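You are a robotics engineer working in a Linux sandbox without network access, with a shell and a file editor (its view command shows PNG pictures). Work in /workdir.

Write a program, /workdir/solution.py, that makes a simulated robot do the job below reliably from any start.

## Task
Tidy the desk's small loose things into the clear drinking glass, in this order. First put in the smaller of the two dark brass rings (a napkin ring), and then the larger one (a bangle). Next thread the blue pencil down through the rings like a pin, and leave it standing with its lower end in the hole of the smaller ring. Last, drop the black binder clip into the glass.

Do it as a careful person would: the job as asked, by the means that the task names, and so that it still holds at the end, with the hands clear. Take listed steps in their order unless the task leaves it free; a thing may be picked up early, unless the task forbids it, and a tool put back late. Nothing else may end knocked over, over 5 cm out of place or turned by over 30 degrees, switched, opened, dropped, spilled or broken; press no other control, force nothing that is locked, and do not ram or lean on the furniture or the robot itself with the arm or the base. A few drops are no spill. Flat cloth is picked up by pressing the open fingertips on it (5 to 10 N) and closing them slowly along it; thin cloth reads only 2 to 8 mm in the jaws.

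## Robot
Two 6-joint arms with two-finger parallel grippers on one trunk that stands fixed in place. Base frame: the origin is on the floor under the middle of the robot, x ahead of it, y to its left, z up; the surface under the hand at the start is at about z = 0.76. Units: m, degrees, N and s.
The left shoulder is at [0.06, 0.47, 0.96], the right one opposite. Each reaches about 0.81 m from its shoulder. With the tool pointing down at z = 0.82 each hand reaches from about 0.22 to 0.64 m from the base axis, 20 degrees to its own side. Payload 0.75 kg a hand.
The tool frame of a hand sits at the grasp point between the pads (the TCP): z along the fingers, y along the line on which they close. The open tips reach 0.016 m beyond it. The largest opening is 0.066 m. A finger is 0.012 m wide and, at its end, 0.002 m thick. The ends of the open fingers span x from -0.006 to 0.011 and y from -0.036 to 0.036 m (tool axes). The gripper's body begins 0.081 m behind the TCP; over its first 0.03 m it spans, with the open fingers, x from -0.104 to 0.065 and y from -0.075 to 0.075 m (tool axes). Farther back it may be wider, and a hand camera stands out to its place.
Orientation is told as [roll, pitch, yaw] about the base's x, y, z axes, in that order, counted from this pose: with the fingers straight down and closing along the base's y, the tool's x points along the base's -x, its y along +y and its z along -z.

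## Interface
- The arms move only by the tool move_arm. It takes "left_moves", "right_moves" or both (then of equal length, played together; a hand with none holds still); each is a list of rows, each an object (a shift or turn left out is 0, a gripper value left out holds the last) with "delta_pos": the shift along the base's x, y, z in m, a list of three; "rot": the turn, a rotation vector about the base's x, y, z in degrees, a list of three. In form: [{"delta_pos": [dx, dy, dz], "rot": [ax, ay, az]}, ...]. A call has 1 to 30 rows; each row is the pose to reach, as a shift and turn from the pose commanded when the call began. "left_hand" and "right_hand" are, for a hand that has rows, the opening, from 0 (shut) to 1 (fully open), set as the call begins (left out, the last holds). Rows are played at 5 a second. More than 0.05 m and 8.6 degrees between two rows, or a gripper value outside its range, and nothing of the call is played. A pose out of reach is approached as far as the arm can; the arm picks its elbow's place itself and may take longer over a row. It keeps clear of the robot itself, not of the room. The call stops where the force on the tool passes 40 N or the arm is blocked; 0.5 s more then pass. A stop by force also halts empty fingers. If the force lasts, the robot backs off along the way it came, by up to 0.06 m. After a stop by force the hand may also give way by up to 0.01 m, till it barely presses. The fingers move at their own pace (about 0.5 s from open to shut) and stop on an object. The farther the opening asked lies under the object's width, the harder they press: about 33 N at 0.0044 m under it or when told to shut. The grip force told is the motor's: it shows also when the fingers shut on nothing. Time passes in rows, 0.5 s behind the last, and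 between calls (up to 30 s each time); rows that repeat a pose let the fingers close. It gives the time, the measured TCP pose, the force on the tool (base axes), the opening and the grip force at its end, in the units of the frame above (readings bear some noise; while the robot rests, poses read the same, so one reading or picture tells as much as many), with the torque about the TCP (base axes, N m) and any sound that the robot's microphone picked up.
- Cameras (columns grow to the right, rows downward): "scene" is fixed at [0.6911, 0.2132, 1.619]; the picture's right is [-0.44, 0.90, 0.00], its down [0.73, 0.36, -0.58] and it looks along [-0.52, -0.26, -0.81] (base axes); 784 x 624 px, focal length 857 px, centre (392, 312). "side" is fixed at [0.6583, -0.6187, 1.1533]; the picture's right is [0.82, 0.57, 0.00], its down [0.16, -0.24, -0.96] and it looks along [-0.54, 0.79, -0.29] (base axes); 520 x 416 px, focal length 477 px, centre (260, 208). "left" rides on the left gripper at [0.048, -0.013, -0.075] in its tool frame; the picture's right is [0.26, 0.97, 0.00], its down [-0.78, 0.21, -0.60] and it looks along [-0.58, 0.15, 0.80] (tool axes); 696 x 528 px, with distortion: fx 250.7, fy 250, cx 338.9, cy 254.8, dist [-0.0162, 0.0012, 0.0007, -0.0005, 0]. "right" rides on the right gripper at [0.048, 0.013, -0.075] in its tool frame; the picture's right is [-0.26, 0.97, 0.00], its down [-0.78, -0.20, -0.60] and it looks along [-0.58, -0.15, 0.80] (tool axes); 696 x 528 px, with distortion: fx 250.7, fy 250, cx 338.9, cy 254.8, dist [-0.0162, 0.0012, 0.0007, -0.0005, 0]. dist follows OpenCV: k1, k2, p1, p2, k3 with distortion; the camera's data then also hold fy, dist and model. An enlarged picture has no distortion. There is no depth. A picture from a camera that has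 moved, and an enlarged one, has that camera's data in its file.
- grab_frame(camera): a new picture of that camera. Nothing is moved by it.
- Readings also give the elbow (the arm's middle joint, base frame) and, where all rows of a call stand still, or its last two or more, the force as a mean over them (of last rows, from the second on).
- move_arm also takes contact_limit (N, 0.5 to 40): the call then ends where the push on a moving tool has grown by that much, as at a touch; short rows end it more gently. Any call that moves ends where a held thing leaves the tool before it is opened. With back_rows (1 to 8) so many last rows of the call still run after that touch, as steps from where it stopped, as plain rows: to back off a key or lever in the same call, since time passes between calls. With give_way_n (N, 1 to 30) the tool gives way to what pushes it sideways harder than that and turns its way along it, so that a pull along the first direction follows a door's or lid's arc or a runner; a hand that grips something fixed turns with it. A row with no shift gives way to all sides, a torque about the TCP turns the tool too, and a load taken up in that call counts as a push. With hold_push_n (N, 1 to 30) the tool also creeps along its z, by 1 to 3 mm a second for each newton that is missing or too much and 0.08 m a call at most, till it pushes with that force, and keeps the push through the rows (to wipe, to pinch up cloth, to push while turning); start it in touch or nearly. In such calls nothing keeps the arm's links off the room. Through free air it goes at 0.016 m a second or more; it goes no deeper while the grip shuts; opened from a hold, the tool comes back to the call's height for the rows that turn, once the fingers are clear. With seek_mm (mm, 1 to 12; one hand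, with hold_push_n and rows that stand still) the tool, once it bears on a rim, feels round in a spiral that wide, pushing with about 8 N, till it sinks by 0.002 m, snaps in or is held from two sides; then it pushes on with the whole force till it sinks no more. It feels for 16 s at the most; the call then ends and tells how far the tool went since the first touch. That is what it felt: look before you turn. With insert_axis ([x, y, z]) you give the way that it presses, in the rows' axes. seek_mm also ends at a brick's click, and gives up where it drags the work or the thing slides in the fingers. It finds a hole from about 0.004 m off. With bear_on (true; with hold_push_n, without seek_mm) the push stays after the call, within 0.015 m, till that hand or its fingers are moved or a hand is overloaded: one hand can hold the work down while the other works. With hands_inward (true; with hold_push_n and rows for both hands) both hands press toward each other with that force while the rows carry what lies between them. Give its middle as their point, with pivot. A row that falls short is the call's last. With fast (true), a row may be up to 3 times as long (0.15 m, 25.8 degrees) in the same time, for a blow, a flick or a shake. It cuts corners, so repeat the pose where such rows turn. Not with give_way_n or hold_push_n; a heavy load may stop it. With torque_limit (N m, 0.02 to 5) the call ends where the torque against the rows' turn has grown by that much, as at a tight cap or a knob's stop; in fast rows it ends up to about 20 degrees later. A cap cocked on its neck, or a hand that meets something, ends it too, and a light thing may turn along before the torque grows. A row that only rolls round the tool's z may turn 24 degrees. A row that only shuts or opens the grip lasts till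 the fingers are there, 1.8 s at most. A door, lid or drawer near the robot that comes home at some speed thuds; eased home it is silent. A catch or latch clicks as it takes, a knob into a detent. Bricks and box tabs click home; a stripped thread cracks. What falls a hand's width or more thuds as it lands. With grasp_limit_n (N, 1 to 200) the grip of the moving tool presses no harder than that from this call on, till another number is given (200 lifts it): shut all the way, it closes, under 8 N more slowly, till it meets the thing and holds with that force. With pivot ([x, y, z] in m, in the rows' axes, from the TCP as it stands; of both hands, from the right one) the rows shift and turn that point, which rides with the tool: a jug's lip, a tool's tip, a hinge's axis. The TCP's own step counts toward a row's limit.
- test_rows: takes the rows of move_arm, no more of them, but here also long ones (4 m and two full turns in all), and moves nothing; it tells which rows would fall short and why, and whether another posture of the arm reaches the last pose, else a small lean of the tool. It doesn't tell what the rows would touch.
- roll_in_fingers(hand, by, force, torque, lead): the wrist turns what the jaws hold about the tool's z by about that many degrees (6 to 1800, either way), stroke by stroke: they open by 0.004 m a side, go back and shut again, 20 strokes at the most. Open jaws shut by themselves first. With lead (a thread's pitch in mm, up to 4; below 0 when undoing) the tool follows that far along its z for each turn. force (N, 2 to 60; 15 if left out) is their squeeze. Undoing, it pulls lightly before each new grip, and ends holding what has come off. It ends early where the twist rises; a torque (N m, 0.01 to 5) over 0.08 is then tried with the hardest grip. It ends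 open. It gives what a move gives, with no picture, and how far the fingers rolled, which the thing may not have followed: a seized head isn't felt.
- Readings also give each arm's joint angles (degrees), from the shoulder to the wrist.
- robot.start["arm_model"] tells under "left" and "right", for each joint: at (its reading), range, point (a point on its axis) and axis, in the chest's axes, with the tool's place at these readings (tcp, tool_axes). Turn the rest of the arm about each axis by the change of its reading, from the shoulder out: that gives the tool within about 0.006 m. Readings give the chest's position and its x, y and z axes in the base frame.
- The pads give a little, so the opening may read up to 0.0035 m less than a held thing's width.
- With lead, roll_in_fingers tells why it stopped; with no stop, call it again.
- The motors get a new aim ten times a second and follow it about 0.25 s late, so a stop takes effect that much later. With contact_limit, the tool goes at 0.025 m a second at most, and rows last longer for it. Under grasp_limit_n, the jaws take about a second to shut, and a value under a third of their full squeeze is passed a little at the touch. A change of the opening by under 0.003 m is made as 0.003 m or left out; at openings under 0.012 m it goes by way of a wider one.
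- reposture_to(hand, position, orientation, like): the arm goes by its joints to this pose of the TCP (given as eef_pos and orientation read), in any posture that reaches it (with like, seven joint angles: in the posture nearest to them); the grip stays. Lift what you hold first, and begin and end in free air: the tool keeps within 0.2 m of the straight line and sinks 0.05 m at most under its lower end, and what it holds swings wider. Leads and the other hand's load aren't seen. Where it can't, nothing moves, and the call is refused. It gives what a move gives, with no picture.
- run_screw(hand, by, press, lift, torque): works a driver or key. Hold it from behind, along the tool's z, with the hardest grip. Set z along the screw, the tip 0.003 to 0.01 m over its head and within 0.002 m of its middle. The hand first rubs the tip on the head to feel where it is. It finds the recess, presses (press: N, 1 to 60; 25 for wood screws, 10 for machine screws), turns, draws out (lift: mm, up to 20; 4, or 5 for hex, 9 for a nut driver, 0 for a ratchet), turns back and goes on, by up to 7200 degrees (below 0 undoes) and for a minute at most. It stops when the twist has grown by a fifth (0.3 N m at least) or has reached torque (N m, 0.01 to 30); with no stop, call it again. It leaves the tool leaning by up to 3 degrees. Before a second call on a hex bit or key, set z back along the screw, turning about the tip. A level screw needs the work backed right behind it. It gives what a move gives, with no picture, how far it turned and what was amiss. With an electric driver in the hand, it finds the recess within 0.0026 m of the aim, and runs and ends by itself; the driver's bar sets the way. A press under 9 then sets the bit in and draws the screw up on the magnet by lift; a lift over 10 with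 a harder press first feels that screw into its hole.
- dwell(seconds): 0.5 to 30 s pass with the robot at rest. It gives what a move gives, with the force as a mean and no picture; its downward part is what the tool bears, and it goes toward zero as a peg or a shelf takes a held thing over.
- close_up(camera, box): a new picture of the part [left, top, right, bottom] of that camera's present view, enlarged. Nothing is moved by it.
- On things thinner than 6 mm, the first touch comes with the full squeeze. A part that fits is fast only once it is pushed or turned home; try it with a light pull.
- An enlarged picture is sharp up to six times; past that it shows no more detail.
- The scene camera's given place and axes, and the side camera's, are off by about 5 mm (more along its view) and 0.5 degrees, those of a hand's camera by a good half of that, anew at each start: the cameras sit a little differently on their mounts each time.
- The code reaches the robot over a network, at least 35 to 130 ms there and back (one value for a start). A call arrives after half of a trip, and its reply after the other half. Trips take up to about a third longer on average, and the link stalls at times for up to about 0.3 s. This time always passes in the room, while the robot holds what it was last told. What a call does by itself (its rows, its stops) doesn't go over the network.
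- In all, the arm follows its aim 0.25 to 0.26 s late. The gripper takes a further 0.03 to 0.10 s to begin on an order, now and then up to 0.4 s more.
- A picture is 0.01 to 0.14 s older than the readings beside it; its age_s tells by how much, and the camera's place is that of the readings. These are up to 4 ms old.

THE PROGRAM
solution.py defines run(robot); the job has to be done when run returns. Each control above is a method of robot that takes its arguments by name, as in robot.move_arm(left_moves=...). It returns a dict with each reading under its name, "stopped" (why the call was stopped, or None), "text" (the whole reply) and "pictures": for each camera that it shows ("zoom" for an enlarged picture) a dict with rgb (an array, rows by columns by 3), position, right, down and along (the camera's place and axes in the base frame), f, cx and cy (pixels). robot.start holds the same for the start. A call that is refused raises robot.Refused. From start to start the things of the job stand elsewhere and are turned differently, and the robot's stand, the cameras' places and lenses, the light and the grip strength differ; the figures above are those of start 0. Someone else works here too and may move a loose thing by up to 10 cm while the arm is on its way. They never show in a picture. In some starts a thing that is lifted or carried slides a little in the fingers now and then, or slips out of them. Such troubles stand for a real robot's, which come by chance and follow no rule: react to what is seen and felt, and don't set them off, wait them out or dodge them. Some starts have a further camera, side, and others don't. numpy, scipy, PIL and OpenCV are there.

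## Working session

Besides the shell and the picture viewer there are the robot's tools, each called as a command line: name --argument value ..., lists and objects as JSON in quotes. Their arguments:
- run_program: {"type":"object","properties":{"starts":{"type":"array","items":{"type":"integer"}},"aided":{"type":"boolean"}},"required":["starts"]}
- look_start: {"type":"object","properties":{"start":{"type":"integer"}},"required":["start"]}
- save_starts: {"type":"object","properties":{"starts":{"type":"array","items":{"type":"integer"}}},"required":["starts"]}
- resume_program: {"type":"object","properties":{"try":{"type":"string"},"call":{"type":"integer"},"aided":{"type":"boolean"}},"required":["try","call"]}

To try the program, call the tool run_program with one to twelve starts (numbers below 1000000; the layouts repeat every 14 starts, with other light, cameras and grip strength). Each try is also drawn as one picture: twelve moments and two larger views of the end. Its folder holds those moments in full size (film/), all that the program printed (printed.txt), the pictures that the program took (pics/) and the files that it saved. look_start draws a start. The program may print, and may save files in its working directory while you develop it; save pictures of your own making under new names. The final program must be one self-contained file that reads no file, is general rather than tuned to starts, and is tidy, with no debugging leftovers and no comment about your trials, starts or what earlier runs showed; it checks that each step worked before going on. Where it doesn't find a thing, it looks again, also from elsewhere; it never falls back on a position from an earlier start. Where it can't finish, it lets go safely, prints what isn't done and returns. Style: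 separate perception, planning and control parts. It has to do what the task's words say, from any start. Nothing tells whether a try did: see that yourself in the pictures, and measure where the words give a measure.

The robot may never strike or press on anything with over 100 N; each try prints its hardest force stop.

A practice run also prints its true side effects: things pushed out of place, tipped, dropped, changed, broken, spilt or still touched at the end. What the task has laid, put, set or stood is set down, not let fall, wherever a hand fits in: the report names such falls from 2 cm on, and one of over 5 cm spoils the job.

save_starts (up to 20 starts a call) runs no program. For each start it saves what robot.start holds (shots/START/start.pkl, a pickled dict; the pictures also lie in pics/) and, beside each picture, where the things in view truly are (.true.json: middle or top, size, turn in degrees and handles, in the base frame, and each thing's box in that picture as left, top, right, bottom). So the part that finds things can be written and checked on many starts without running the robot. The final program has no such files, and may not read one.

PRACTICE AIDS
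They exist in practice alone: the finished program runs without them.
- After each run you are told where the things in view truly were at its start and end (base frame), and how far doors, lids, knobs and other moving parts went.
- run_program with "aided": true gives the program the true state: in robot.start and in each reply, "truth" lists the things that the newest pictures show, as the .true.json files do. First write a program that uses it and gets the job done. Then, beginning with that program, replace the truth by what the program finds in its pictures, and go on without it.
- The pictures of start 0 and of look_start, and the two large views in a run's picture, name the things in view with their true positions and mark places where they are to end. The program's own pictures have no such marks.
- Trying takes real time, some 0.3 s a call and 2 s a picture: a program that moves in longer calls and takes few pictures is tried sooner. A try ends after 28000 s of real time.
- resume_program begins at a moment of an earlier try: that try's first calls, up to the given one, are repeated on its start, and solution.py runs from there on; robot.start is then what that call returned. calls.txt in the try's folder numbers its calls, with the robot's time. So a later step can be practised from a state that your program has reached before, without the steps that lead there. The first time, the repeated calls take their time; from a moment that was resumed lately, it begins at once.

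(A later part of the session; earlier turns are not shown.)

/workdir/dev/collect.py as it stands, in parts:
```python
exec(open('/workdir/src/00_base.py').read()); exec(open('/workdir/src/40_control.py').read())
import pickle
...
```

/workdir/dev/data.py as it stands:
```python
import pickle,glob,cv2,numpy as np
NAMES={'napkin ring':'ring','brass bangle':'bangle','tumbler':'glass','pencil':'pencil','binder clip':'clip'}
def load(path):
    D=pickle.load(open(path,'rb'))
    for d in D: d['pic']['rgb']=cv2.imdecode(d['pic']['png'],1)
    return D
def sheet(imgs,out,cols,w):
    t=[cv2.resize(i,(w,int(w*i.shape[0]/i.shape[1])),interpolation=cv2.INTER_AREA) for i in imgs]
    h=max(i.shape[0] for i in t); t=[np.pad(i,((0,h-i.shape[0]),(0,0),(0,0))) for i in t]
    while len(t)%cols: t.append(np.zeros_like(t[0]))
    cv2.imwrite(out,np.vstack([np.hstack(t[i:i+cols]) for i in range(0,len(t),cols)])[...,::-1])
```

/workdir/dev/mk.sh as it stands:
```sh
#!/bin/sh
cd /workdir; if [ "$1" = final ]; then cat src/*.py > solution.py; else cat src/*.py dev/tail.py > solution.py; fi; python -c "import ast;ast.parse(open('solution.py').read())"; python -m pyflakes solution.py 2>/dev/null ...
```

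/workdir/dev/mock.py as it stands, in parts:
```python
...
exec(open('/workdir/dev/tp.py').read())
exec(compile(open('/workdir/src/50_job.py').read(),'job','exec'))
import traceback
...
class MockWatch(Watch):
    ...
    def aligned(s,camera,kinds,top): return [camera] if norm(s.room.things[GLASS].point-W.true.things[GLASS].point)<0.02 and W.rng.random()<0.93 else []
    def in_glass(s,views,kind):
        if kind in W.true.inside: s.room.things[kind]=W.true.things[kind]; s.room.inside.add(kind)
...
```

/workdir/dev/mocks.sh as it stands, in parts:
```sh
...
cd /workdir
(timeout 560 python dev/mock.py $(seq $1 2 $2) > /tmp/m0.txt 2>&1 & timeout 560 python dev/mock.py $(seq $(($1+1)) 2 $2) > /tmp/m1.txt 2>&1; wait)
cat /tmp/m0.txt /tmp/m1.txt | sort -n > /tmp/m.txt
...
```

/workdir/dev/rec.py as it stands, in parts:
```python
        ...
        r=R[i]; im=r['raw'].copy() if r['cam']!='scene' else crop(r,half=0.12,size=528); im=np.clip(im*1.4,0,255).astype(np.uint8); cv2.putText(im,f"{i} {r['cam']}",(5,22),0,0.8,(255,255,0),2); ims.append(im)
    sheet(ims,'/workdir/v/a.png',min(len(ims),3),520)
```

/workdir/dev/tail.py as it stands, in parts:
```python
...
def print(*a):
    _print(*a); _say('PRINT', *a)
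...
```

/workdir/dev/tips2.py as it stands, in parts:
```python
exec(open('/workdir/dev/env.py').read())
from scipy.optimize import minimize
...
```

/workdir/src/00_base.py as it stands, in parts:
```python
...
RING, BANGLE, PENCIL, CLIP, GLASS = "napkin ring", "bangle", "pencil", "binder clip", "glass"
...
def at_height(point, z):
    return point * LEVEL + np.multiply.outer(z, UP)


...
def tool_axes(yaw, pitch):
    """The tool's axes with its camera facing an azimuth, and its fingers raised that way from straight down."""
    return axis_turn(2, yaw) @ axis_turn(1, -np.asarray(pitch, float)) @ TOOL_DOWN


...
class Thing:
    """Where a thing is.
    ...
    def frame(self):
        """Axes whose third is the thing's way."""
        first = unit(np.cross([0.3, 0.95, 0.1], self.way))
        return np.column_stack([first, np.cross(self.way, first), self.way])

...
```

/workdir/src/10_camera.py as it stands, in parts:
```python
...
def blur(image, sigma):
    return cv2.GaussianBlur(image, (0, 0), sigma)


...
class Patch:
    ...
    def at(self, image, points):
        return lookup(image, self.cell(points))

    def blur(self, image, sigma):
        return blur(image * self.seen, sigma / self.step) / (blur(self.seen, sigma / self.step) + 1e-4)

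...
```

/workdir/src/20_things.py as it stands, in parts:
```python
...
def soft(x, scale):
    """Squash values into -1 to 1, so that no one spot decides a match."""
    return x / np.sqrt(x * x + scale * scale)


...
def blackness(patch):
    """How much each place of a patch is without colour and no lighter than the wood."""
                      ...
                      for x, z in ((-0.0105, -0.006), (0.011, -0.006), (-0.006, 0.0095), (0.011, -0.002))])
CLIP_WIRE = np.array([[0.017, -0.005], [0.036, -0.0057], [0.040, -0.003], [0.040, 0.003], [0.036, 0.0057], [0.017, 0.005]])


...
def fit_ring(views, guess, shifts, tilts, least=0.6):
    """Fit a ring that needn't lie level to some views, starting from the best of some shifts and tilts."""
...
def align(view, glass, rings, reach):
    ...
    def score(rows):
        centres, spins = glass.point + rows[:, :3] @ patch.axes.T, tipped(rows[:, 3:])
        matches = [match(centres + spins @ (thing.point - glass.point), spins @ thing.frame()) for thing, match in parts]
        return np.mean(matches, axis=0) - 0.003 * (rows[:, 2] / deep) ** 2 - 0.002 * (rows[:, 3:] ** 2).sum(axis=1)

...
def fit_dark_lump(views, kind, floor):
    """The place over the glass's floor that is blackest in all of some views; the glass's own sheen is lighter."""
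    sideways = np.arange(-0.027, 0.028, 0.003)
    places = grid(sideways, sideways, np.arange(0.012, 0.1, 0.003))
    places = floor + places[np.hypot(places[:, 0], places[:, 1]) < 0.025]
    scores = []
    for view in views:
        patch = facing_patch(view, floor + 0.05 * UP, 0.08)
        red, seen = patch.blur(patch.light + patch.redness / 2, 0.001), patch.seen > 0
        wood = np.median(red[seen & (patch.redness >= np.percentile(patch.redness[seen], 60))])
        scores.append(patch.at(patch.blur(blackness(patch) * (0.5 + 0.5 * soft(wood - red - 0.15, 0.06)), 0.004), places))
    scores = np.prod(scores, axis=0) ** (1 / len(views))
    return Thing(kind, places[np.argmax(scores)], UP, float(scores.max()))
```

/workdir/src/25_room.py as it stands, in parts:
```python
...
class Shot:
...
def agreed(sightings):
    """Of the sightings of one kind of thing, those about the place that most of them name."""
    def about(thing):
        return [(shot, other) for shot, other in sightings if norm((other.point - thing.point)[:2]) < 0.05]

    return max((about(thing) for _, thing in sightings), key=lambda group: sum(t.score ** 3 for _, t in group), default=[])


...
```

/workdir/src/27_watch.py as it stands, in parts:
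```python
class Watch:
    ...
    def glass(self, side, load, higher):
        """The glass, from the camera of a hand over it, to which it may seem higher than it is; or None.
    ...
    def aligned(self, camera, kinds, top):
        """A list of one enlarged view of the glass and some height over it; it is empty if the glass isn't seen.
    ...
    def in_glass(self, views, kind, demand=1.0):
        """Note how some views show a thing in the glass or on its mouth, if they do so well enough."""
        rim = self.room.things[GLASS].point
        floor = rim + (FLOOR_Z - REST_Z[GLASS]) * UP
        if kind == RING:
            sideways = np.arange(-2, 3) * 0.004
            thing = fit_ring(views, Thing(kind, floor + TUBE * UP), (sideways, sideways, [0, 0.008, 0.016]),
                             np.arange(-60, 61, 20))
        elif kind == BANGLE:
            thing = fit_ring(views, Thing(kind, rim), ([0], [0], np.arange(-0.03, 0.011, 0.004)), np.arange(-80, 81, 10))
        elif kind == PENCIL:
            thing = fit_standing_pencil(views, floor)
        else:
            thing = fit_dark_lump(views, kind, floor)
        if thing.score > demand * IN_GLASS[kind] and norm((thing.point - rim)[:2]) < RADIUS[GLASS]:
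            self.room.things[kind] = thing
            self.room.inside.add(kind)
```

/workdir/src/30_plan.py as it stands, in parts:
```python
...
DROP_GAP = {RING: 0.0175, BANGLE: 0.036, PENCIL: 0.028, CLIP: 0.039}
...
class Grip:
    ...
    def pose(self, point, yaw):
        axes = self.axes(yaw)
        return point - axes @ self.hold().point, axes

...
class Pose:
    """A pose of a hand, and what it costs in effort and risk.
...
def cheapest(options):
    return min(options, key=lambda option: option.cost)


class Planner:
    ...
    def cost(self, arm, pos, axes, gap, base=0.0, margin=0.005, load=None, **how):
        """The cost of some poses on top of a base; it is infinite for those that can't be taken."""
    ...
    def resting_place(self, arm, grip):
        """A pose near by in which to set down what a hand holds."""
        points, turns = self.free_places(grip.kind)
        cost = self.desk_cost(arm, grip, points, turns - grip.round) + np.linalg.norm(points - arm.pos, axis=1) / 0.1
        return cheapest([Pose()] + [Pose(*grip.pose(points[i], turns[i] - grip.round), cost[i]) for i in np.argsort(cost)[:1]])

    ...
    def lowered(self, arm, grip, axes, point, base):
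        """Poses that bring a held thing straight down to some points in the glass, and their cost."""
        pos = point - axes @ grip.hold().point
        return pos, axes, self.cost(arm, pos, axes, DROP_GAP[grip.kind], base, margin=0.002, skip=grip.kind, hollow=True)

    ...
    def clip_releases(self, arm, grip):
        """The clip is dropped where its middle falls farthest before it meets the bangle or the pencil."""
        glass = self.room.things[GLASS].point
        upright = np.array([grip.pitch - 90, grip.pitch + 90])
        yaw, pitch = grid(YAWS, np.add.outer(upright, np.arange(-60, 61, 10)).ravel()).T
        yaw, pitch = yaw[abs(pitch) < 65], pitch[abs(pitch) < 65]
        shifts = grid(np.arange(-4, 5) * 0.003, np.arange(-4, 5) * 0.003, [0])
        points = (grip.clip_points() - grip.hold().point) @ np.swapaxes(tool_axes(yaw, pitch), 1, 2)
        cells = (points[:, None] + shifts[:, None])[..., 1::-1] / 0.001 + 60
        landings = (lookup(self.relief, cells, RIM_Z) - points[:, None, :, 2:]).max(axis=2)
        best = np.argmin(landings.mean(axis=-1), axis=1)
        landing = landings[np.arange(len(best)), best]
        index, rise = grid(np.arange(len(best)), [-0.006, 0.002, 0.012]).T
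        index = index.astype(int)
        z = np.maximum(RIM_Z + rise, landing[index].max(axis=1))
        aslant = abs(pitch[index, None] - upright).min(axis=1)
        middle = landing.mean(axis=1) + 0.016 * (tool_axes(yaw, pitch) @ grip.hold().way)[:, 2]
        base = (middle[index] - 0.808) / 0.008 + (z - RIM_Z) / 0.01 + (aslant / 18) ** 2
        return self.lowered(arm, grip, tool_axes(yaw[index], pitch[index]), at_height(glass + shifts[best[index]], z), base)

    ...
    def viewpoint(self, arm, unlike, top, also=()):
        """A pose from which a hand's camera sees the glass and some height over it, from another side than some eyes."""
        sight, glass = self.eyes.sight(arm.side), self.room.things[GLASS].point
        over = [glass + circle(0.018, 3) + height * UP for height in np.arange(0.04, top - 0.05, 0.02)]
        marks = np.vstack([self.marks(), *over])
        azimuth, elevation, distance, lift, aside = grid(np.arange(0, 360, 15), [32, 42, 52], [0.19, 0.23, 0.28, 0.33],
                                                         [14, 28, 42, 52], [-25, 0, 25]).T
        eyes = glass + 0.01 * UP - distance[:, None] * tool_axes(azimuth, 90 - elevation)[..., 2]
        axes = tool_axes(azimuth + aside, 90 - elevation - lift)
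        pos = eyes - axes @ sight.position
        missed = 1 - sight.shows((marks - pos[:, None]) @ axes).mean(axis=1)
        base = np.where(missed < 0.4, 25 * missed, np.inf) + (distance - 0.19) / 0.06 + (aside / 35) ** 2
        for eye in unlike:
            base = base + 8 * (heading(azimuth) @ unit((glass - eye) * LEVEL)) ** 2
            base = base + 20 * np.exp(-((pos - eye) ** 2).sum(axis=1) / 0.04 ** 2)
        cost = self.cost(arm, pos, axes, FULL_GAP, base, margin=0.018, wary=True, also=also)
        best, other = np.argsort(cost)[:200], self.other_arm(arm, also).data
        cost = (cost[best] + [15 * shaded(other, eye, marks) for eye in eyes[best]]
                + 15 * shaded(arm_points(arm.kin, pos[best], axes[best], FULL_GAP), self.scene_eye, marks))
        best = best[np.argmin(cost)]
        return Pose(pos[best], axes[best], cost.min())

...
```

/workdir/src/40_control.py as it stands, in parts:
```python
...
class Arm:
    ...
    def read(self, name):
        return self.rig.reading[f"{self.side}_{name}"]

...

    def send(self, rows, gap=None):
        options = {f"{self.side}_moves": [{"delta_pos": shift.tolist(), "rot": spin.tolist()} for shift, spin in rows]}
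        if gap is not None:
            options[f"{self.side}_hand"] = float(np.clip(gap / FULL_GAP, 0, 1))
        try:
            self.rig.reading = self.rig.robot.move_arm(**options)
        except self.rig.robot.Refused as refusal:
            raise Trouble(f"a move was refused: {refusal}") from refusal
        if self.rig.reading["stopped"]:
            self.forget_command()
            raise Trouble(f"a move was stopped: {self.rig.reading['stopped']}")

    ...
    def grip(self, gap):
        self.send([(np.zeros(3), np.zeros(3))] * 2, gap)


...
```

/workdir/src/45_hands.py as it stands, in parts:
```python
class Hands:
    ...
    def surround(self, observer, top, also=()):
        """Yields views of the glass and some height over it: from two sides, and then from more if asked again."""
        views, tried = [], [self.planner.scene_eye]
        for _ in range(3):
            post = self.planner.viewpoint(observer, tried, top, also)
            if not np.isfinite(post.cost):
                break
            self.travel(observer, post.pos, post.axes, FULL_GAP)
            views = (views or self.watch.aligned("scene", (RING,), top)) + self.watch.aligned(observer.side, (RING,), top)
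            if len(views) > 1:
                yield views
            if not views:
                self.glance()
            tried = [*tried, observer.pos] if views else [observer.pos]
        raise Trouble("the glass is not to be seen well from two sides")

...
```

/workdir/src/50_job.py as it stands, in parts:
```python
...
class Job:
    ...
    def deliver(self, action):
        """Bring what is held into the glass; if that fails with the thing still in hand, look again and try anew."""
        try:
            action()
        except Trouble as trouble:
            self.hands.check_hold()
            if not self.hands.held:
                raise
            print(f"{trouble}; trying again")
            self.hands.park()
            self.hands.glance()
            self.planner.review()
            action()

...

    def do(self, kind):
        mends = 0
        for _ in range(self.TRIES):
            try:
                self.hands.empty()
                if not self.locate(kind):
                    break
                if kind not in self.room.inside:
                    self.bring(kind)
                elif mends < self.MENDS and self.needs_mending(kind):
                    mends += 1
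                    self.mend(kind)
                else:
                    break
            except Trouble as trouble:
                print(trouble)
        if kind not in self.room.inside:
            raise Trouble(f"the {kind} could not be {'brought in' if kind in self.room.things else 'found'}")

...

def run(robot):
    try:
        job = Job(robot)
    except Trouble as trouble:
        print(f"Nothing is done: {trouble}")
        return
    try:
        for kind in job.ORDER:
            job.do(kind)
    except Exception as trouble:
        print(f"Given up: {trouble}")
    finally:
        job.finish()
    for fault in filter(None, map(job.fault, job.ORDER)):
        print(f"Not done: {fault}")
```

```bash
cd /workdir; python - <<'E'
def sub(path, old, new):
    s=open(path).read(); assert s.count(old)==1, (path, old); open(path,'w').write(s.replace(old,new))
sub('dev/mock.py','def in_glass(s,views,kind):','def in_glass(s,views,kind,demand=1.0):')
sub('src/20_things.py','''CLIP_WIRE = np.array([[0.017, -0.005], [0.036, -0.0057], [0.040, -0.003], [0.040, 0.003], [0.036, 0.0057], [0.017, 0.005]])''',
'''CLIP_WIRE = np.array([[0.017, -0.005], [0.036, -0.0057], [0.040, -0.003],
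                      [0.040, 0.003], [0.036, 0.0057], [0.017, 0.005]])''')
sub('src/20_things.py','''        matches = [match(centres + spins @ (thing.point - glass.point), spins @ thing.frame()) for thing, match in parts]''',
'''        matches = [match(centres + spins @ (part.point - glass.point), spins @ part.frame()) for part, match in parts]''')
sub('src/20_things.py','''        scores.append(patch.at(patch.blur(blackness(patch) * (0.5 + 0.5 * soft(wood - red - 0.15, 0.06)), 0.004), places))''',
'''        dark = blackness(patch) * (0.5 + 0.5 * soft(wood - red - 0.15, 0.06))
        scores.append(patch.at(patch.blur(dark, 0.004), places))''')
sub('src/25_room.py','''    return max((about(thing) for _, thing in sightings), key=lambda group: sum(t.score ** 3 for _, t in group), default=[])''',
'''    groups = [about(thing) for _, thing in sightings]
    return max(groups, key=lambda group: sum(thing.score ** 3 for _, thing in group), default=[])''')
sub('src/27_watch.py','''            thing = fit_ring(views, Thing(kind, rim), ([0], [0], np.arange(-0.03, 0.011, 0.004)), np.arange(-80, 81, 10))''',
'''            heights = np.arange(-0.03, 0.011, 0.004)
            thing = fit_ring(views, Thing(kind, rim), ([0], [0], heights), np.arange(-80, 81, 10))''')
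sub('src/30_plan.py','''        return cheapest([Pose()] + [Pose(*grip.pose(points[i], turns[i] - grip.round), cost[i]) for i in np.argsort(cost)[:1]])''',
'''        poses = [Pose(*grip.pose(points[i], turns[i] - grip.round), cost[i]) for i in np.argsort(cost)[:1]]
        return cheapest([Pose(), *poses])''')
sub('src/30_plan.py','''        return pos, axes, self.cost(arm, pos, axes, DROP_GAP[grip.kind], base, margin=0.002, skip=grip.kind, hollow=True)''',
'''        cost = self.cost(arm, pos, axes, DROP_GAP[grip.kind], base, margin=0.002, skip=grip.kind, hollow=True)
        return pos, axes, cost''')
sub('src/30_plan.py','''        return self.lowered(arm, grip, tool_axes(yaw[index], pitch[index]), at_height(glass + shifts[best[index]], z), base)''',
'''        points = at_height(glass + shifts[best[index]], z)
        return self.lowered(arm, grip, tool_axes(yaw[index], pitch[index]), points, base)''')
sub('src/30_plan.py','''"""A pose from which a hand's camera sees the glass and some height over it, from another side than some eyes."""''',
'''"""A pose from which a hand's camera sees the glass and some height over it, from a side unlike some eyes'."""''')
sub('src/45_hands.py','''            views = (views or self.watch.aligned("scene", (RING,), top)) + self.watch.aligned(observer.side, (RING,), top)
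''','''            views = views or self.watch.aligned("scene", (RING,), top)
            views = views + self.watch.aligned(observer.side, (RING,), top)
''')
sub('src/50_job.py','''    def do(self, kind):
''','''    def do(self, kind):
        """Work on a thing till it is seen to lie well in the glass; after any trouble, look for it anew."""
''')
sub('src/50_job.py','''def run(robot):
''','''def run(robot):
    """Do the job, leave the hands clear, and tell what is not done."""
''')
sub('src/40_control.py','''    def send(self, rows, gap=None):
''','''    def send(self, rows, gap=None):
        """Play rows of shifts and turns; a move that is refused or stopped is a trouble."""
''')
E
sh dev/mk.sh final; awk 'length>120{print FILENAME":"FNR": "length}' src/*.py; sh dev/mk.sh; sh dev/mocks.sh 0 11
```

```text
ok 12 relays 5
```

```bash
cd /workdir; python - <<'E'
def sub(path, old, new):
    s=open(path).read(); assert s.count(old)==1, (path, old); open(path,'w').write(s.replace(old,new))
sub('src/50_job.py','''    except Trouble as trouble:
        print(f"Nothing is done: {trouble}")''','''    except Exception as trouble:
        print(f"Nothing is done: {trouble}")''')
E
sh dev/mk.sh final; cp -r src bak/src_run031; grep -n -i -e 'truth' -e 'open(' -e 'pickle' -e 'start [0-9]' solution.py; md5sum solution.py
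```

```text
56415c901d37e6636f122b39bd41a8ec  solution.py
```

run_program --starts '[57,58,59,60,61,62]'

```text
start 57: the program ran to its end; ended at 423 s after 283 calls; force stops 0; side effects: none; picture: runs/031_start57/film.png
truly, at the start (base frame, m): napkin ring middle [0.239, -0.064, 0.766], turned 177.0 degrees; tumbler middle [0.328, 0.035, 0.806], turned 72.0 degrees; brass bangle middle [0.459, 0.037, 0.766], turned 16.0 degrees; pencil middle [0.374, 0.234, 0.764], turned -179.0 degrees; binder clip middle [0.418, -0.116, 0.768], turned 176.0 degrees; lid middle [0.575, 0.13, 0.844], turned -90.0 degrees; lid middle [0.54, 0.07, 0.799], turned -90.0 degrees; vitamin bottle middle [0.575, 0.13, 0.804], turned -90.0 degrees; balm jar middle [0.54, 0.07, 0.781], turned -90.0 degrees; monitor middle [0.7, -0.115, 0.975], turned -88.0 degrees; lid middle [0.67, 0.19, 0.879], turned -90.0 degrees; letter middle [0.41, -0.345, 0.787], its own corners [[0.273, -0.268, 0.79], [0.301, -0.455, 0.77], [0.547, -0.422, 0.789], [0.518, -0.235, 0.766]], 100% lying open; usb stick middle [0.54, -0.1, 0.764], turned -20.0 degrees; stapled manual middle [0.425, -0.31, 0.763], turned -82.0 degrees; file folder middle [0.55, 0.402, 0.798], turned 58.0 degrees
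truly, at the end (base frame, m): napkin ring middle [0.333, 0.04, 0.778], turned -70.0 degrees; tumbler middle [0.329, 0.034, 0.806], turned 73.0 degrees; brass bangle middle [0.329, 0.034, 0.848], turned -4.0 degrees; pencil middle [0.315, 0.049, 0.856], turned -47.0 degrees; binder clip middle [0.328, 0.028, 0.802], turned 57.0 degrees; letter middle [0.41, -0.345, 0.787], its own corners [[0.273, -0.268, 0.79], [0.301, -0.455, 0.77], [0.547, -0.422, 0.789], [0.518, -0.235, 0.766]], 100% lying open; keyboard middle [0.445, -0.425, 0.778], turned -52.0 degrees; keyboard enter key middle [0.485, -0.472, 0.786], slid to -0.0 (shut 0.0, open 0.003); file folder middle [0.47, 0.45, 0.764], turned -30.0 degrees; stapled manual middle [0.425, -0.31, 0.763], turned -82.0 degrees; legal pad middle [0.37, -0.58, 0.763], turned 10.0 degrees; file folder middle [0.51, 0.426, 0.781], turned 14.0 degrees; stapled report middle [0.5, 0.42, 0.773], turned -70.0 degrees; letter middle [0.55, 0.42, 0.803], its own corners [[0.374, 0.413, 0.803], [0.513, 0.248, 0.803], [0.726, 0.427, 0.803], [0.588, 0.592, 0.803]], 100% lying open; stapled report middle [0.54, 0.42, 0.79], turned -30.0 degrees; file folder middle [0.55, 0.402, 0.798], turned 58.0 degrees
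truly, parts that move: monitor power key slides from 0 (shut) to 3 (open) mm: -0 at the start, -0 to -0 on the way, -0 at the end; keyboard enter key slides from 0 (shut) to 3 (open) mm: -0 at the start, -0 to -0 on the way, -0 at the end; keyboard print key slides from 0 (shut) to 3 (open) mm: -0 at the start, -0 to -0 on the way, -0 at the end

start 58: the program ran to its end; ended at 588 s after 399 calls; force stops 0; side effects: none; picture: runs/031_start58/film.png
truly, at the start (base frame, m): napkin ring middle [0.265, 0.001, 0.766], turned 59.0 degrees; tumbler middle [0.418, 0.05, 0.806], turned 180.0 degrees; brass bangle middle [0.271, -0.223, 0.766], turned -155.0 degrees; pencil middle [0.404, 0.125, 0.764], turned 177.0 degrees; binder clip middle [0.52, -0.136, 0.768], turned -154.0 degrees; monitor middle [0.7, -0.215, 0.975], turned -88.0 degrees; lid middle [0.575, 0.03, 0.844], turned -90.0 degrees; lid middle [0.54, -0.03, 0.799], turned -90.0 degrees; usb stick middle [0.54, -0.2, 0.764], turned -20.0 degrees; letter middle [0.41, -0.445, 0.787], its own corners [[0.273, -0.368, 0.79], [0.301, -0.555, 0.77], [0.547, -0.522, 0.789], [0.518, -0.335, 0.766]], 100% lying open; vitamin bottle middle [0.575, 0.03, 0.804], turned -90.0 degrees; stapled manual middle [0.425, -0.41, 0.763], turned -82.0 degrees; balm jar middle [0.54, -0.03, 0.781], turned -90.0 degrees; stapled report middle [0.5, 0.32, 0.773], turned -70.0 degrees; file folder middle [0.51, 0.326, 0.781], turned 14.0 degrees; file folder middle [0.55, 0.302, 0.798], turned 58.0 degrees
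truly, at the end (base frame, m): napkin ring middle [0.417, 0.047, 0.778], turned 116.0 degrees; tumbler middle [0.415, 0.05, 0.806], turned 179.0 degrees; brass bangle middle [0.415, 0.05, 0.845], turned 111.0 degrees; pencil middle [0.395, 0.061, 0.852], turned -53.0 degrees; binder clip middle [0.426, 0.049, 0.808], turned 17.0 degrees; letter middle [0.41, -0.445, 0.787], its own corners [[0.273, -0.368, 0.79], [0.301, -0.555, 0.77], [0.547, -0.522, 0.789], [0.518, -0.335, 0.766]], 100% lying open; stapled manual middle [0.425, -0.41, 0.763], turned -82.0 degrees; keyboard middle [0.445, -0.525, 0.778], turned -52.0 degrees; file folder middle [0.47, 0.35, 0.764], turned -30.0 degrees; file folder middle [0.51, 0.326, 0.781], turned 14.0 degrees; keyboard enter key middle [0.485, -0.572, 0.786], slid to -0.0 (shut 0.0, open 0.003); stapled report middle [0.5, 0.32, 0.773], turned -70.0 degrees; letter middle [0.55, 0.32, 0.803], its own corners [[0.374, 0.313, 0.803], [0.513, 0.148, 0.803], [0.726, 0.327, 0.803], [0.588, 0.492, 0.803]], 100% lying open; stapled report middle [0.54, 0.32, 0.79], turned -30.0 degrees; file folder middle [0.55, 0.302, 0.798], turned 58.0 degrees; keyboard print key middle [0.551, -0.563, 0.786], slid to -0.0 (shut 0.0, open 0.003)
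truly, parts that move: keyboard enter key slides from 0 (shut) to 3 (open) mm: -0 at the start, -0 to -0 on the way, -0 at the end; keyboard print key slides from 0 (shut) to 3 (open) mm: -0 at the start, -0 to -0 on the way, -0 at the end; computer eject key slides from 0 (shut) to 3 (open) mm: -0 at the start, -0 to -0 on the way, -0 at the end; computer backup key slides from 0 (shut) to 3 (open) mm: -0 at the start, -0 to -0 on the way, -0 at the end
the pencil is not where it was
the fingers missed the pencil
the fingers missed the pencil

start 59: the program ran to its end; ended at 1244 s after 814 calls; force stops 0; side effects: tumbler tipped; tumbler was pushed out of place; picture: runs/031_start59/film.png
truly, at the start (base frame, m): napkin ring middle [0.337, -0.112, 0.766], turned -177.0 degrees; tumbler middle [0.396, 0.072, 0.806], turned 77.0 degrees; brass bangle middle [0.422, -0.054, 0.766], turned -98.0 degrees; pencil middle [0.272, 0.172, 0.764], turned -104.0 degrees; binder clip middle [0.53, 0.008, 0.768], turned -166.0 degrees; lid middle [0.575, 0.13, 0.844], turned -90.0 degrees; lid middle [0.54, 0.07, 0.799], turned -90.0 degrees; balm jar middle [0.54, 0.07, 0.781], turned -90.0 degrees; vitamin bottle middle [0.575, 0.13, 0.804], turned -90.0 degrees; letter middle [0.41, -0.345, 0.787], its own corners [[0.273, -0.268, 0.79], [0.301, -0.455, 0.77], [0.547, -0.422, 0.789], [0.518, -0.235, 0.766]], 100% lying open; lid middle [0.67, 0.19, 0.879], turned -90.0 degrees; stapled manual middle [0.425, -0.31, 0.763], turned -82.0 degrees; monitor middle [0.7, -0.115, 0.975], turned -88.0 degrees; usb stick middle [0.54, -0.1, 0.764], turned -20.0 degrees; glasses case middle [0.65, 0.07, 0.78], turned -80.0 degrees; ink bottle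 middle [0.67, 0.19, 0.821], turned -90.0 degrees
truly, at the end (base frame, m): napkin ring middle [0.417, -0.032, 0.776], turned -179.0 degrees; tumbler middle [0.41, -0.012, 0.797], turned 20.0 degrees; brass bangle middle [0.427, -0.1, 0.766], turned 63.0 degrees; pencil middle [0.333, 0.237, 0.764], turned -61.0 degrees; binder clip middle [0.53, 0.008, 0.768], turned -166.0 degrees; letter middle [0.41, -0.345, 0.787], its own corners [[0.273, -0.268, 0.79], [0.301, -0.455, 0.77], [0.547, -0.422, 0.789], [0.518, -0.235, 0.766]], 100% lying open; keyboard middle [0.445, -0.425, 0.778], turned -52.0 degrees; keyboard enter key middle [0.485, -0.472, 0.786], slid to -0.0 (shut 0.0, open 0.003); stapled manual middle [0.425, -0.31, 0.763], turned -82.0 degrees; file folder middle [0.47, 0.45, 0.764], turned -30.0 degrees; legal pad middle [0.37, -0.58, 0.763], turned 10.0 degrees; file folder middle [0.51, 0.426, 0.781], turned 14.0 degrees; stapled report middle [0.5, 0.42, 0.773], turned -70.0 degrees; letter middle [0.55, 0.42, 0.803], its own corners [[0.374, 0.413, 0.803], [0.513, 0.248, 0.803], [0.726, 0.427, 0.803], [0.588, 0.592, 0.803]], 100% lying open; stapled report middle [0.54, 0.42, 0.79], turned -30.0 degrees; file folder middle [0.55, 0.402, 0.798], turned 58.0 degrees
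truly, parts that move: monitor power key slides from 0 (shut) to 3 (open) mm: -0 at the start, -0 to -0 on the way, -0 at the end; keyboard enter key slides from 0 (shut) to 3 (open) mm: -0 at the start, -0 to -0 on the way, -0 at the end; keyboard print key slides from 0 (shut) to 3 (open) mm: -0 at the start, -0 to -0 on the way, -0 at the end; computer eject key slides from 0 (shut) to 3 (open) mm: -0 at the start, -0 to -0 on the way, -0 at the end
the glass is not to be seen well from two sides
the glass does not stand still, or is not to be seen
the glass is not to be seen well from two sides; trying again
the glass is not to be seen well from two sides
the fingers missed the pencil
the glass is not to be seen well from two sides; trying again
the glass is not to be seen well from two sides
the glass is not to be seen well from two sides; trying again
the glass is not to be seen well from two sides
the glass is not to be seen well from two sides; trying again
the glass is not to be seen well from two sides
the glass is not to be seen well from two sides; trying again
the glass is not to be seen well from two sides
the pencil has slipped
the glass is not to be seen well from two sides
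the glass is not to be seen well from two sides; trying again
the glass is not to be seen well from two sides
the glass is not to be seen well from two sides; trying again
the glass is not to be seen well from two sides
Given up: the pencil could not be found
Not done: the pencil is not in the glass
Not done: the binder clip is not in the glass

start 60: the program ran to its end; ended at 384 s after 268 calls; force stops 0; side effects: none; picture: runs/031_start60/film.png
truly, at the start (base frame, m): napkin ring middle [0.333, -0.12, 0.766], turned -119.0 degrees; tumbler middle [0.33, 0.1, 0.806], turned -90.0 degrees; brass bangle middle [0.37, -0.009, 0.766], turned -115.0 degrees; pencil middle [0.314, 0.17, 0.764], turned 174.0 degrees; binder clip middle [0.472, -0.007, 0.768], turned 180.0 degrees; lid middle [0.575, 0.13, 0.844], turned -90.0 degrees; lid middle [0.54, 0.07, 0.799], turned -90.0 degrees; balm jar middle [0.54, 0.07, 0.781], turned -90.0 degrees; vitamin bottle middle [0.575, 0.13, 0.804], turned -90.0 degrees; lid middle [0.67, 0.19, 0.879], turned -90.0 degrees; letter middle [0.41, -0.345, 0.787], its own corners [[0.273, -0.268, 0.79], [0.301, -0.455, 0.77], [0.547, -0.422, 0.789], [0.518, -0.235, 0.766]], 100% lying open; stapled manual middle [0.425, -0.31, 0.763], turned -82.0 degrees; usb stick middle [0.54, -0.1, 0.764], turned -20.0 degrees; ink bottle middle [0.67, 0.19, 0.821], turned -90.0 degrees; glasses case middle [0.65, 0.07, 0.78], turned -80.0 degrees; monitor middle [0.7, -0.115, 0.975], turned -88.0 degrees
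truly, at the end (base frame, m): napkin ring middle [0.318, 0.094, 0.778], turned -55.0 degrees; tumbler middle [0.317, 0.093, 0.806], turned -83.0 degrees; brass bangle middle [0.317, 0.093, 0.834], turned 87.0 degrees; pencil middle [0.288, 0.091, 0.848], turned -1.0 degrees; binder clip middle [0.325, 0.083, 0.845], turned 9.0 degrees; letter middle [0.41, -0.345, 0.787], its own corners [[0.273, -0.268, 0.79], [0.301, -0.455, 0.77], [0.547, -0.422, 0.789], [0.518, -0.235, 0.766]], 100% lying open; keyboard middle [0.445, -0.425, 0.778], turned -52.0 degrees; keyboard enter key middle [0.486, -0.472, 0.786], slid to -0.0 (shut 0.0, open 0.003); file folder middle [0.47, 0.45, 0.764], turned -30.0 degrees; legal pad middle [0.37, -0.58, 0.763], turned 10.0 degrees; stapled manual middle [0.425, -0.31, 0.763], turned -82.0 degrees; file folder middle [0.51, 0.426, 0.781], turned 14.0 degrees; stapled report middle [0.5, 0.42, 0.773], turned -70.0 degrees; letter middle [0.55, 0.42, 0.803], its own corners [[0.374, 0.413, 0.803], [0.512, 0.248, 0.803], [0.726, 0.427, 0.803], [0.587, 0.592, 0.803]], 100% lying open; stapled report middle [0.54, 0.42, 0.79], turned -30.0 degrees; file folder middle [0.55, 0.402, 0.798], turned 58.0 degrees
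truly, parts that move: monitor power key slides from 0 (shut) to 3 (open) mm: -0 at the start, -0 to -0 on the way, -0 at the end; keyboard enter key slides from 0 (shut) to 3 (open) mm: -0 at the start, -0 to -0 on the way, -0 at the end; keyboard print key slides from 0 (shut) to 3 (open) mm: -0 at the start, -0 to -0 on the way, -0 at the end

start 61: the program ran to its end; ended at 428 s after 284 calls; force stops 0; side effects: none; picture: runs/031_start61/film.png
truly, at the start (base frame, m): napkin ring middle [0.394, -0.091, 0.766], turned -115.0 degrees; tumbler middle [0.43, 0.0, 0.806], turned -90.0 degrees; brass bangle middle [0.506, -0.208, 0.766], turned 35.0 degrees; pencil middle [0.392, 0.098, 0.764], turned -30.0 degrees; binder clip middle [0.512, -0.068, 0.768], turned 87.0 degrees; lid middle [0.675, 0.03, 0.844], turned -90.0 degrees; lid middle [0.64, -0.03, 0.799], turned -90.0 degrees; balm jar middle [0.64, -0.03, 0.781], turned -90.0 degrees; vitamin bottle middle [0.675, 0.03, 0.804], turned -90.0 degrees; stapled report middle [0.6, 0.32, 0.773], turned -70.0 degrees; file folder middle [0.61, 0.326, 0.781], turned 14.0 degrees; file folder middle [0.57, 0.35, 0.764], turned -30.0 degrees; file folder middle [0.65, 0.302, 0.798], turned 58.0 degrees
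truly, at the end (base frame, m): napkin ring middle [0.433, -0.007, 0.778], turned -4.0 degrees; tumbler middle [0.43, 0.0, 0.806], turned -90.0 degrees; brass bangle middle [0.43, 0.0, 0.834], turned -116.0 degrees; pencil middle [0.406, 0.014, 0.845], turned -39.0 degrees; binder clip middle [0.441, 0.008, 0.802], turned 101.0 degrees; letter middle [0.51, -0.445, 0.787], its own corners [[0.373, -0.368, 0.79], [0.401, -0.555, 0.77], [0.647, -0.522, 0.789], [0.618, -0.335, 0.766]], 100% lying open; stapled manual middle [0.525, -0.41, 0.763], turned -82.0 degrees; keyboard middle [0.545, -0.525, 0.778], turned -52.0 degrees; file folder middle [0.57, 0.35, 0.764], turned -30.0 degrees; keyboard enter key middle [0.585, -0.572, 0.786], slid to -0.0 (shut 0.0, open 0.003); legal pad middle [0.47, -0.68, 0.763], turned 10.0 degrees; stapled report middle [0.6, 0.32, 0.773], turned -70.0 degrees; file folder middle [0.61, 0.326, 0.781], turned 14.0 degrees; computer backup key middle [0.637, 0.695, 0.95], slid to -0.0 (shut 0.0, open 0.003)
truly, parts that move: keyboard enter key slides from 0 (shut) to 3 (open) mm: -0 at the start, -0 to -0 on the way, -0 at the end; computer eject key slides from 0 (shut) to 3 (open) mm: -0 at the start, -0 to -0 on the way, -0 at the end; computer backup key slides from 0 (shut) to 3 (open) mm: -0 at the start, -0 to -0 on the way, -0 at the end
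the fingers missed the pencil

start 62: the program ran to its end; ended at 421 s after 295 calls; force stops 0; side effects: none; picture: runs/031_start62/film.png
truly, at the start (base frame, m): napkin ring middle [0.244, -0.13, 0.766], turned -100.0 degrees; tumbler middle [0.329, 0.085, 0.806], turned -99.0 degrees; brass bangle middle [0.447, -0.111, 0.766], turned -78.0 degrees; pencil middle [0.247, 0.237, 0.764], turned -82.0 degrees; binder clip middle [0.405, 0.052, 0.768], turned 3.0 degrees; lid middle [0.575, 0.13, 0.844], turned -90.0 degrees; letter middle [0.41, -0.345, 0.787], its own corners [[0.273, -0.268, 0.79], [0.301, -0.455, 0.77], [0.547, -0.422, 0.789], [0.518, -0.235, 0.766]], 100% lying open; lid middle [0.54, 0.07, 0.799], turned -90.0 degrees; stapled manual middle [0.425, -0.31, 0.763], turned -82.0 degrees; usb stick middle [0.54, -0.1, 0.764], turned -20.0 degrees; monitor middle [0.7, -0.115, 0.975], turned -88.0 degrees; vitamin bottle middle [0.575, 0.13, 0.804], turned -90.0 degrees; balm jar middle [0.54, 0.07, 0.781], turned -90.0 degrees; lid middle [0.67, 0.19, 0.879], turned -90.0 degrees; keyboard middle [0.445, -0.425, 0.778], turned -52.0 degrees; file folder middle [0.55, 0.402, 0.798], turned 58.0 degrees
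truly, at the end (base frame, m): napkin ring middle [0.339, 0.089, 0.778], turned 58.0 degrees; tumbler middle [0.332, 0.09, 0.806], turned -101.0 degrees; brass bangle middle [0.335, 0.09, 0.835], turned 124.0 degrees; pencil middle [0.323, 0.116, 0.846], turned -61.0 degrees; binder clip middle [0.329, 0.088, 0.823], turned 103.0 degrees; letter middle [0.41, -0.345, 0.787], its own corners [[0.273, -0.268, 0.79], [0.301, -0.455, 0.77], [0.547, -0.422, 0.789], [0.518, -0.235, 0.766]], 100% lying open; keyboard middle [0.445, -0.425, 0.778], turned -52.0 degrees; keyboard enter key middle [0.485, -0.472, 0.786], slid to -0.0 (shut 0.0, open 0.003); file folder middle [0.47, 0.45, 0.764], turned -30.0 degrees; stapled manual middle [0.425, -0.31, 0.763], turned -82.0 degrees; legal pad middle [0.37, -0.58, 0.763], turned 10.0 degrees; file folder middle [0.51, 0.426, 0.781], turned 14.0 degrees; stapled report middle [0.5, 0.42, 0.773], turned -70.0 degrees; letter middle [0.55, 0.42, 0.803], its own corners [[0.374, 0.413, 0.803], [0.513, 0.248, 0.803], [0.726, 0.427, 0.803], [0.588, 0.592, 0.803]], 100% lying open; stapled report middle [0.54, 0.42, 0.79], turned -30.0 degrees; file folder middle [0.55, 0.402, 0.798], turned 58.0 degrees
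truly, parts that move: monitor power key slides from 0 (shut) to 3 (open) mm: -0 at the start, -0 to -0 on the way, -0 at the end; keyboard enter key slides from 0 (shut) to 3 (open) mm: -0 at the start, -0 to -0 on the way, -0 at the end; keyboard print key slides from 0 (shut) to 3 (open) mm: -0 at the start, -0 to -0 on the way, -0 at the end; keyboard tray slides from 0 (shut) to 280 (open) mm: 0 at the start, 0 to 0 on the way, 0 at the end
```

View /workdir/runs/031_start59/film.png

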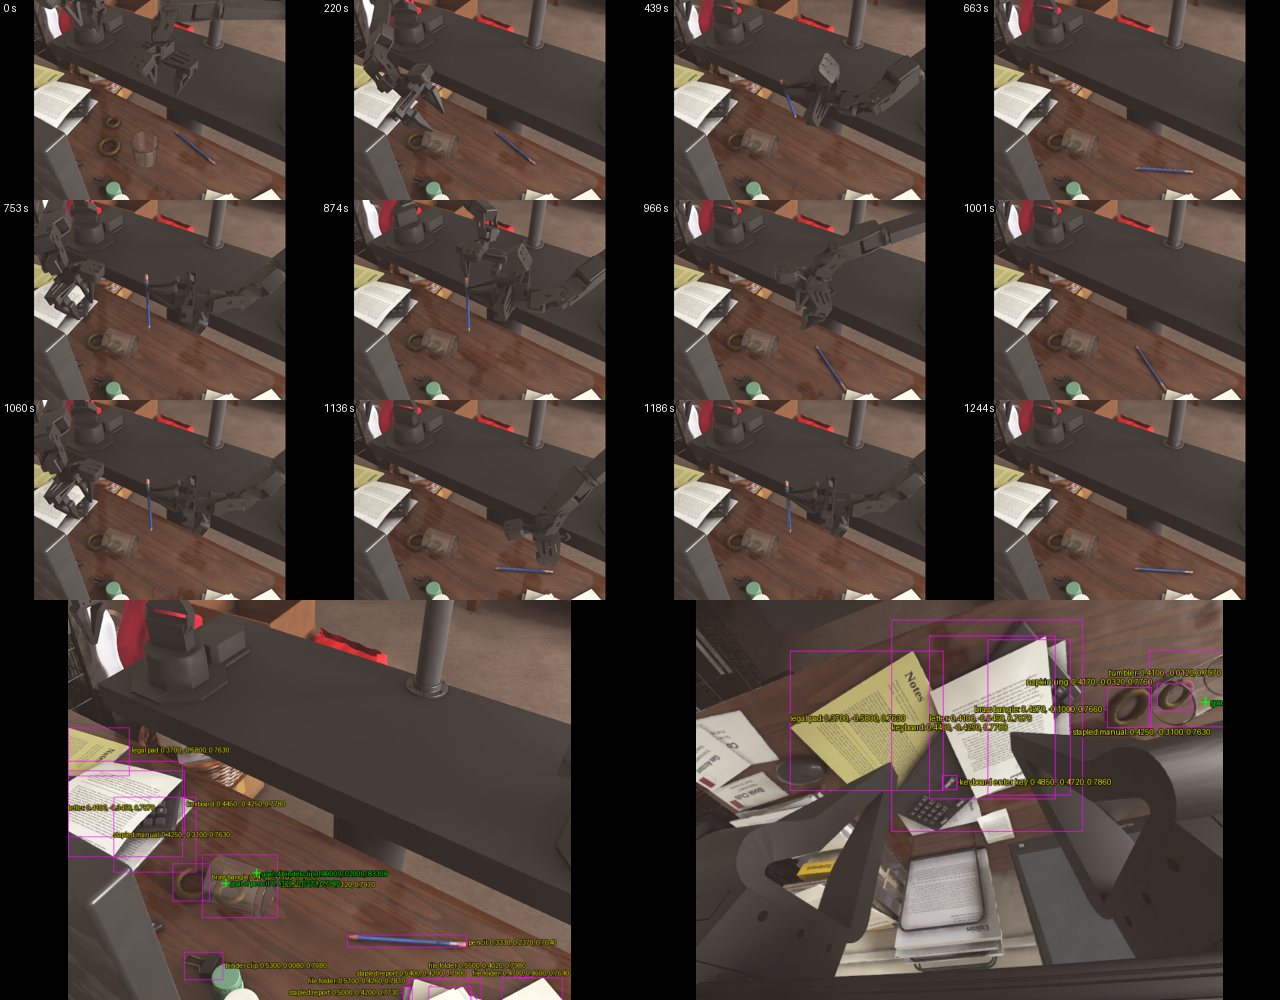

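```bash
cd /workdir; ls runs/031_start59/pics | grep png | tr '\n' ' ' | cut -c1-1500; echo; head -c 600 runs/031_start59/calls.txt; grep -n -v move_arm runs/031_start59/calls.txt | head -60 | cut -c1-100
```

```text
000_left.png 000_right.png 000_scene.png 000_side.png 003_scene.png 004_left.png 005_right.png 008_scene.png 009_left.png 010_right.png 017_scene.png 021_left.png 023_left.png 024_scene.png 046_left.png 048_left.png 052_left.png 065_zoom.png 066_zoom.png 070_scene.png 074_right.png 076_right.png 077_scene.png 097_right.png 100_right.png 105_right.png 111_right.png 124_zoom.png 125_zoom.png 132_left.png 134_left.png 139_left.png 163_zoom.png 164_zoom.png 165_scene.png 168_zoom.png 169_zoom.png 170_scene.png 173_zoom.png 174_zoom.png 175_scene.png 180_zoom.png 181_zoom.png 183_scene.png 186_zoom.png 187_zoom.png 188_scene.png 191_zoom.png 192_zoom.png 193_scene.png 199_left.png 200_scene.png 202_left.png 203_scene.png 205_left.png 206_scene.png 208_left.png 209_scene.png 212_scene.png 215_left.png 217_left.png 218_scene.png 238_zoom.png 239_zoom.png 240_scene.png 242_zoom.png 243_zoom.png 244_scene.png 246_zoom.png 247_zoom.png 248_scene.png 251_scene.png 255_zoom.png 256_zoom.png 257_scene.png 259_zoom.png 260_zoom.png 261_scene.png 263_zoom.png 264_zoom.png 265_scene.png 287_scene.png 290_left.png 292_left.png 293_scene.png 312_scene.png 315_left.png 317_left.png 318_scene.png 340_zoom.png 341_zoom.png 342_scene.png 345_zoom.png 346_zoom.png 347_scene.png 350_zoom.png 351_zoom.png 352_scene.png 355_scene.png 359_zoom.png 360_zoom.png 361_scene.png 364_zoom.png 365_zoom.png 366_scene.png 369_zoom.png 370_zoom.png 371_scene.png 395_scene.png 398_left.png 400_left.png 401_scene.

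1 1.6 s move_arm
2 2.8 s move_arm
3 2.9 s grab_frame
4 3.0 s grab_frame
5 3.1 s grab_frame
6 5.2 s move_arm
7 7.2 s move_arm
8 7.3 s grab_frame
9 7.5 s grab_frame
10 7.7 s grab_frame
11 39.9 s move_arm
12 41.4 s move_arm
13 43.6 s move_arm
14 45.0 s move_arm
15 45.1 s grab_frame
16 52.4 s move_arm
17 53.8 s move_arm
18 53.9 s grab_frame
19 55.4 s move_arm
20 55.5 s grab_frame
21 55.7 s grab_frame
22 56.8 s move_arm
23 57.6 s move_arm
24 58.4 s move_arm
25 59.2 s move_arm
26 60.4 s move_arm
27 61.2 s move_arm
28 62.0 s move_arm
29 62.8 s move_arm
30 63.6 s move_arm
31 64.5 s move_arm
32 65.2 s 3:3 2.9 s grab_frame
4:4 3.0 s grab_frame
5:5 3.1 s grab_frame
8:8 7.3 s grab_frame
9:9 7.5 s grab_frame
10:10 7.7 s grab_frame
15:15 45.1 s grab_frame
18:18 53.9 s grab_frame
20:20 55.5 s grab_frame
21:21 55.7 s grab_frame
40:40 74.7 s grab_frame
42:42 76.1 s grab_frame
45:45 78.3 s grab_frame
56:56 91.3 s close_up
57:57 91.9 s close_up
60:60 96.7 s grab_frame
63:63 105.5 s grab_frame
65:65 106.9 s grab_frame
66:66 107.1 s grab_frame
84:84 124.9 s grab_frame
86:86 126.0 s grab_frame
91:91 130.3 s grab_frame
96:96 133.7 s grab_frame
108:108 147.7 s close_up
109:109 148.3 s close_up
114:114 163.3 s grab_frame
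116:116 164.8 s grab_frame
121:121 168.6 s grab_frame
142:142 190.5 s close_up
143:143 191.2 s close_up
144:144 192.1 s grab_frame
147:147 197.9 s close_up
148:148 198.6 s close_up
149:149 199.4 s grab_frame
152:152 205.9 s close_up
153:153 206.6 s close_up
154:154 207.3 s grab_frame
159:159 218.0 s close_up
160:160 218.7 s close_up
161:161 219.5 s grab_frame
164:164 225.6 s close_up
165:165 226.2 s close_up
166:166 227.1 s grab_frame
169:169 233.2 s close_up
170:170 233.8 s close_up
171:171 234.8 s grab_frame
176:176 249.4 s grab_frame
177:177 249.9 s grab_frame
179:179 251.8 s grab_frame
180:180 252.3 s grab_frame
182:182 254.3 s grab_frame
183:183 254.7 s grab_frame
185:185 256.8 s grab_frame
186:186 257.2 s grab_frame
189:189 265.8 s grab_frame
192:192 275.6 s grab_frame
194:194 277.2 s grab_frame
195:195 277.4 s grab_frame
214:214 304.1 s close_up
215:215 304.8 s close_up
```

```bash
cd /workdir; python - <<'E'
import cv2, numpy as np
exec(open('/workdir/dev/env.py').read())
ims=[]
for n in ['100_right','105_right','111_right','124_zoom','125_zoom','132_left','134_left','139_left','165_scene']:
    im=cv2.imread(f'runs/031_start59/pics/{n}.png')[...,::-1]
    im=np.clip(im*1.5,0,255).astype(np.uint8).copy(); cv2.putText(im,n,(5,25),0,0.9,(255,255,0),2); ims.append(im)
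sheet(ims,'/workdir/v/a.png',3,520)
E
sed -n 84,145p runs/031_start59/calls.txt | tr '\n' ';'
```

```text
84 124.9 s grab_frame;85 125.9 s move_arm;86 126.0 s grab_frame;87 127.7 s move_arm;88 128.5 s move_arm;89 129.4 s move_arm;90 130.2 s move_arm;91 130.3 s grab_frame;92 131.2 s move_arm;93 132.0 s move_arm;94 132.8 s move_arm;95 133.6 s move_arm;96 133.7 s grab_frame;97 135.0 s move_arm;98 135.8 s move_arm;99 136.6 s move_arm;100 137.4 s move_arm;101 138.8 s move_arm;102 139.6 s move_arm;103 140.8 s move_arm;104 142.3 s move_arm;105 144.1 s move_arm;106 146.2 s move_arm;107 147.6 s move_arm;108 147.7 s close_up;109 148.3 s close_up;110 154.1 s move_arm;111 155.5 s move_arm;112 161.8 s move_arm;113 163.2 s move_arm;114 163.3 s grab_frame;115 164.8 s move_arm;116 164.8 s grab_frame;117 166.1 s move_arm;118 166.9 s move_arm;119 167.7 s move_arm;120 168.6 s move_arm;121 168.6 s grab_frame;122 169.6 s move_arm;123 170.4 s move_arm;124 171.2 s move_arm;125 172.0 s move_arm;126 172.8 s move_arm;127 173.6 s move_arm;128 174.5 s move_arm;129 175.3 s move_arm;130 176.1 s move_arm;131 176.9 s move_arm;132 177.7 s move_arm;133 178.5 s move_arm;134 179.3 s move_arm;135 180.1 s move_arm;136 180.9 s move_arm;137 181.9 s move_arm;138 183.1 s move_arm;139 184.5 s move_arm;140 189.0 s move_arm;141 190.4 s move_arm;142 190.5 s close_up;143 191.2 s close_up;144 192.1 s grab_frame;145 196.4 s move_arm;
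```

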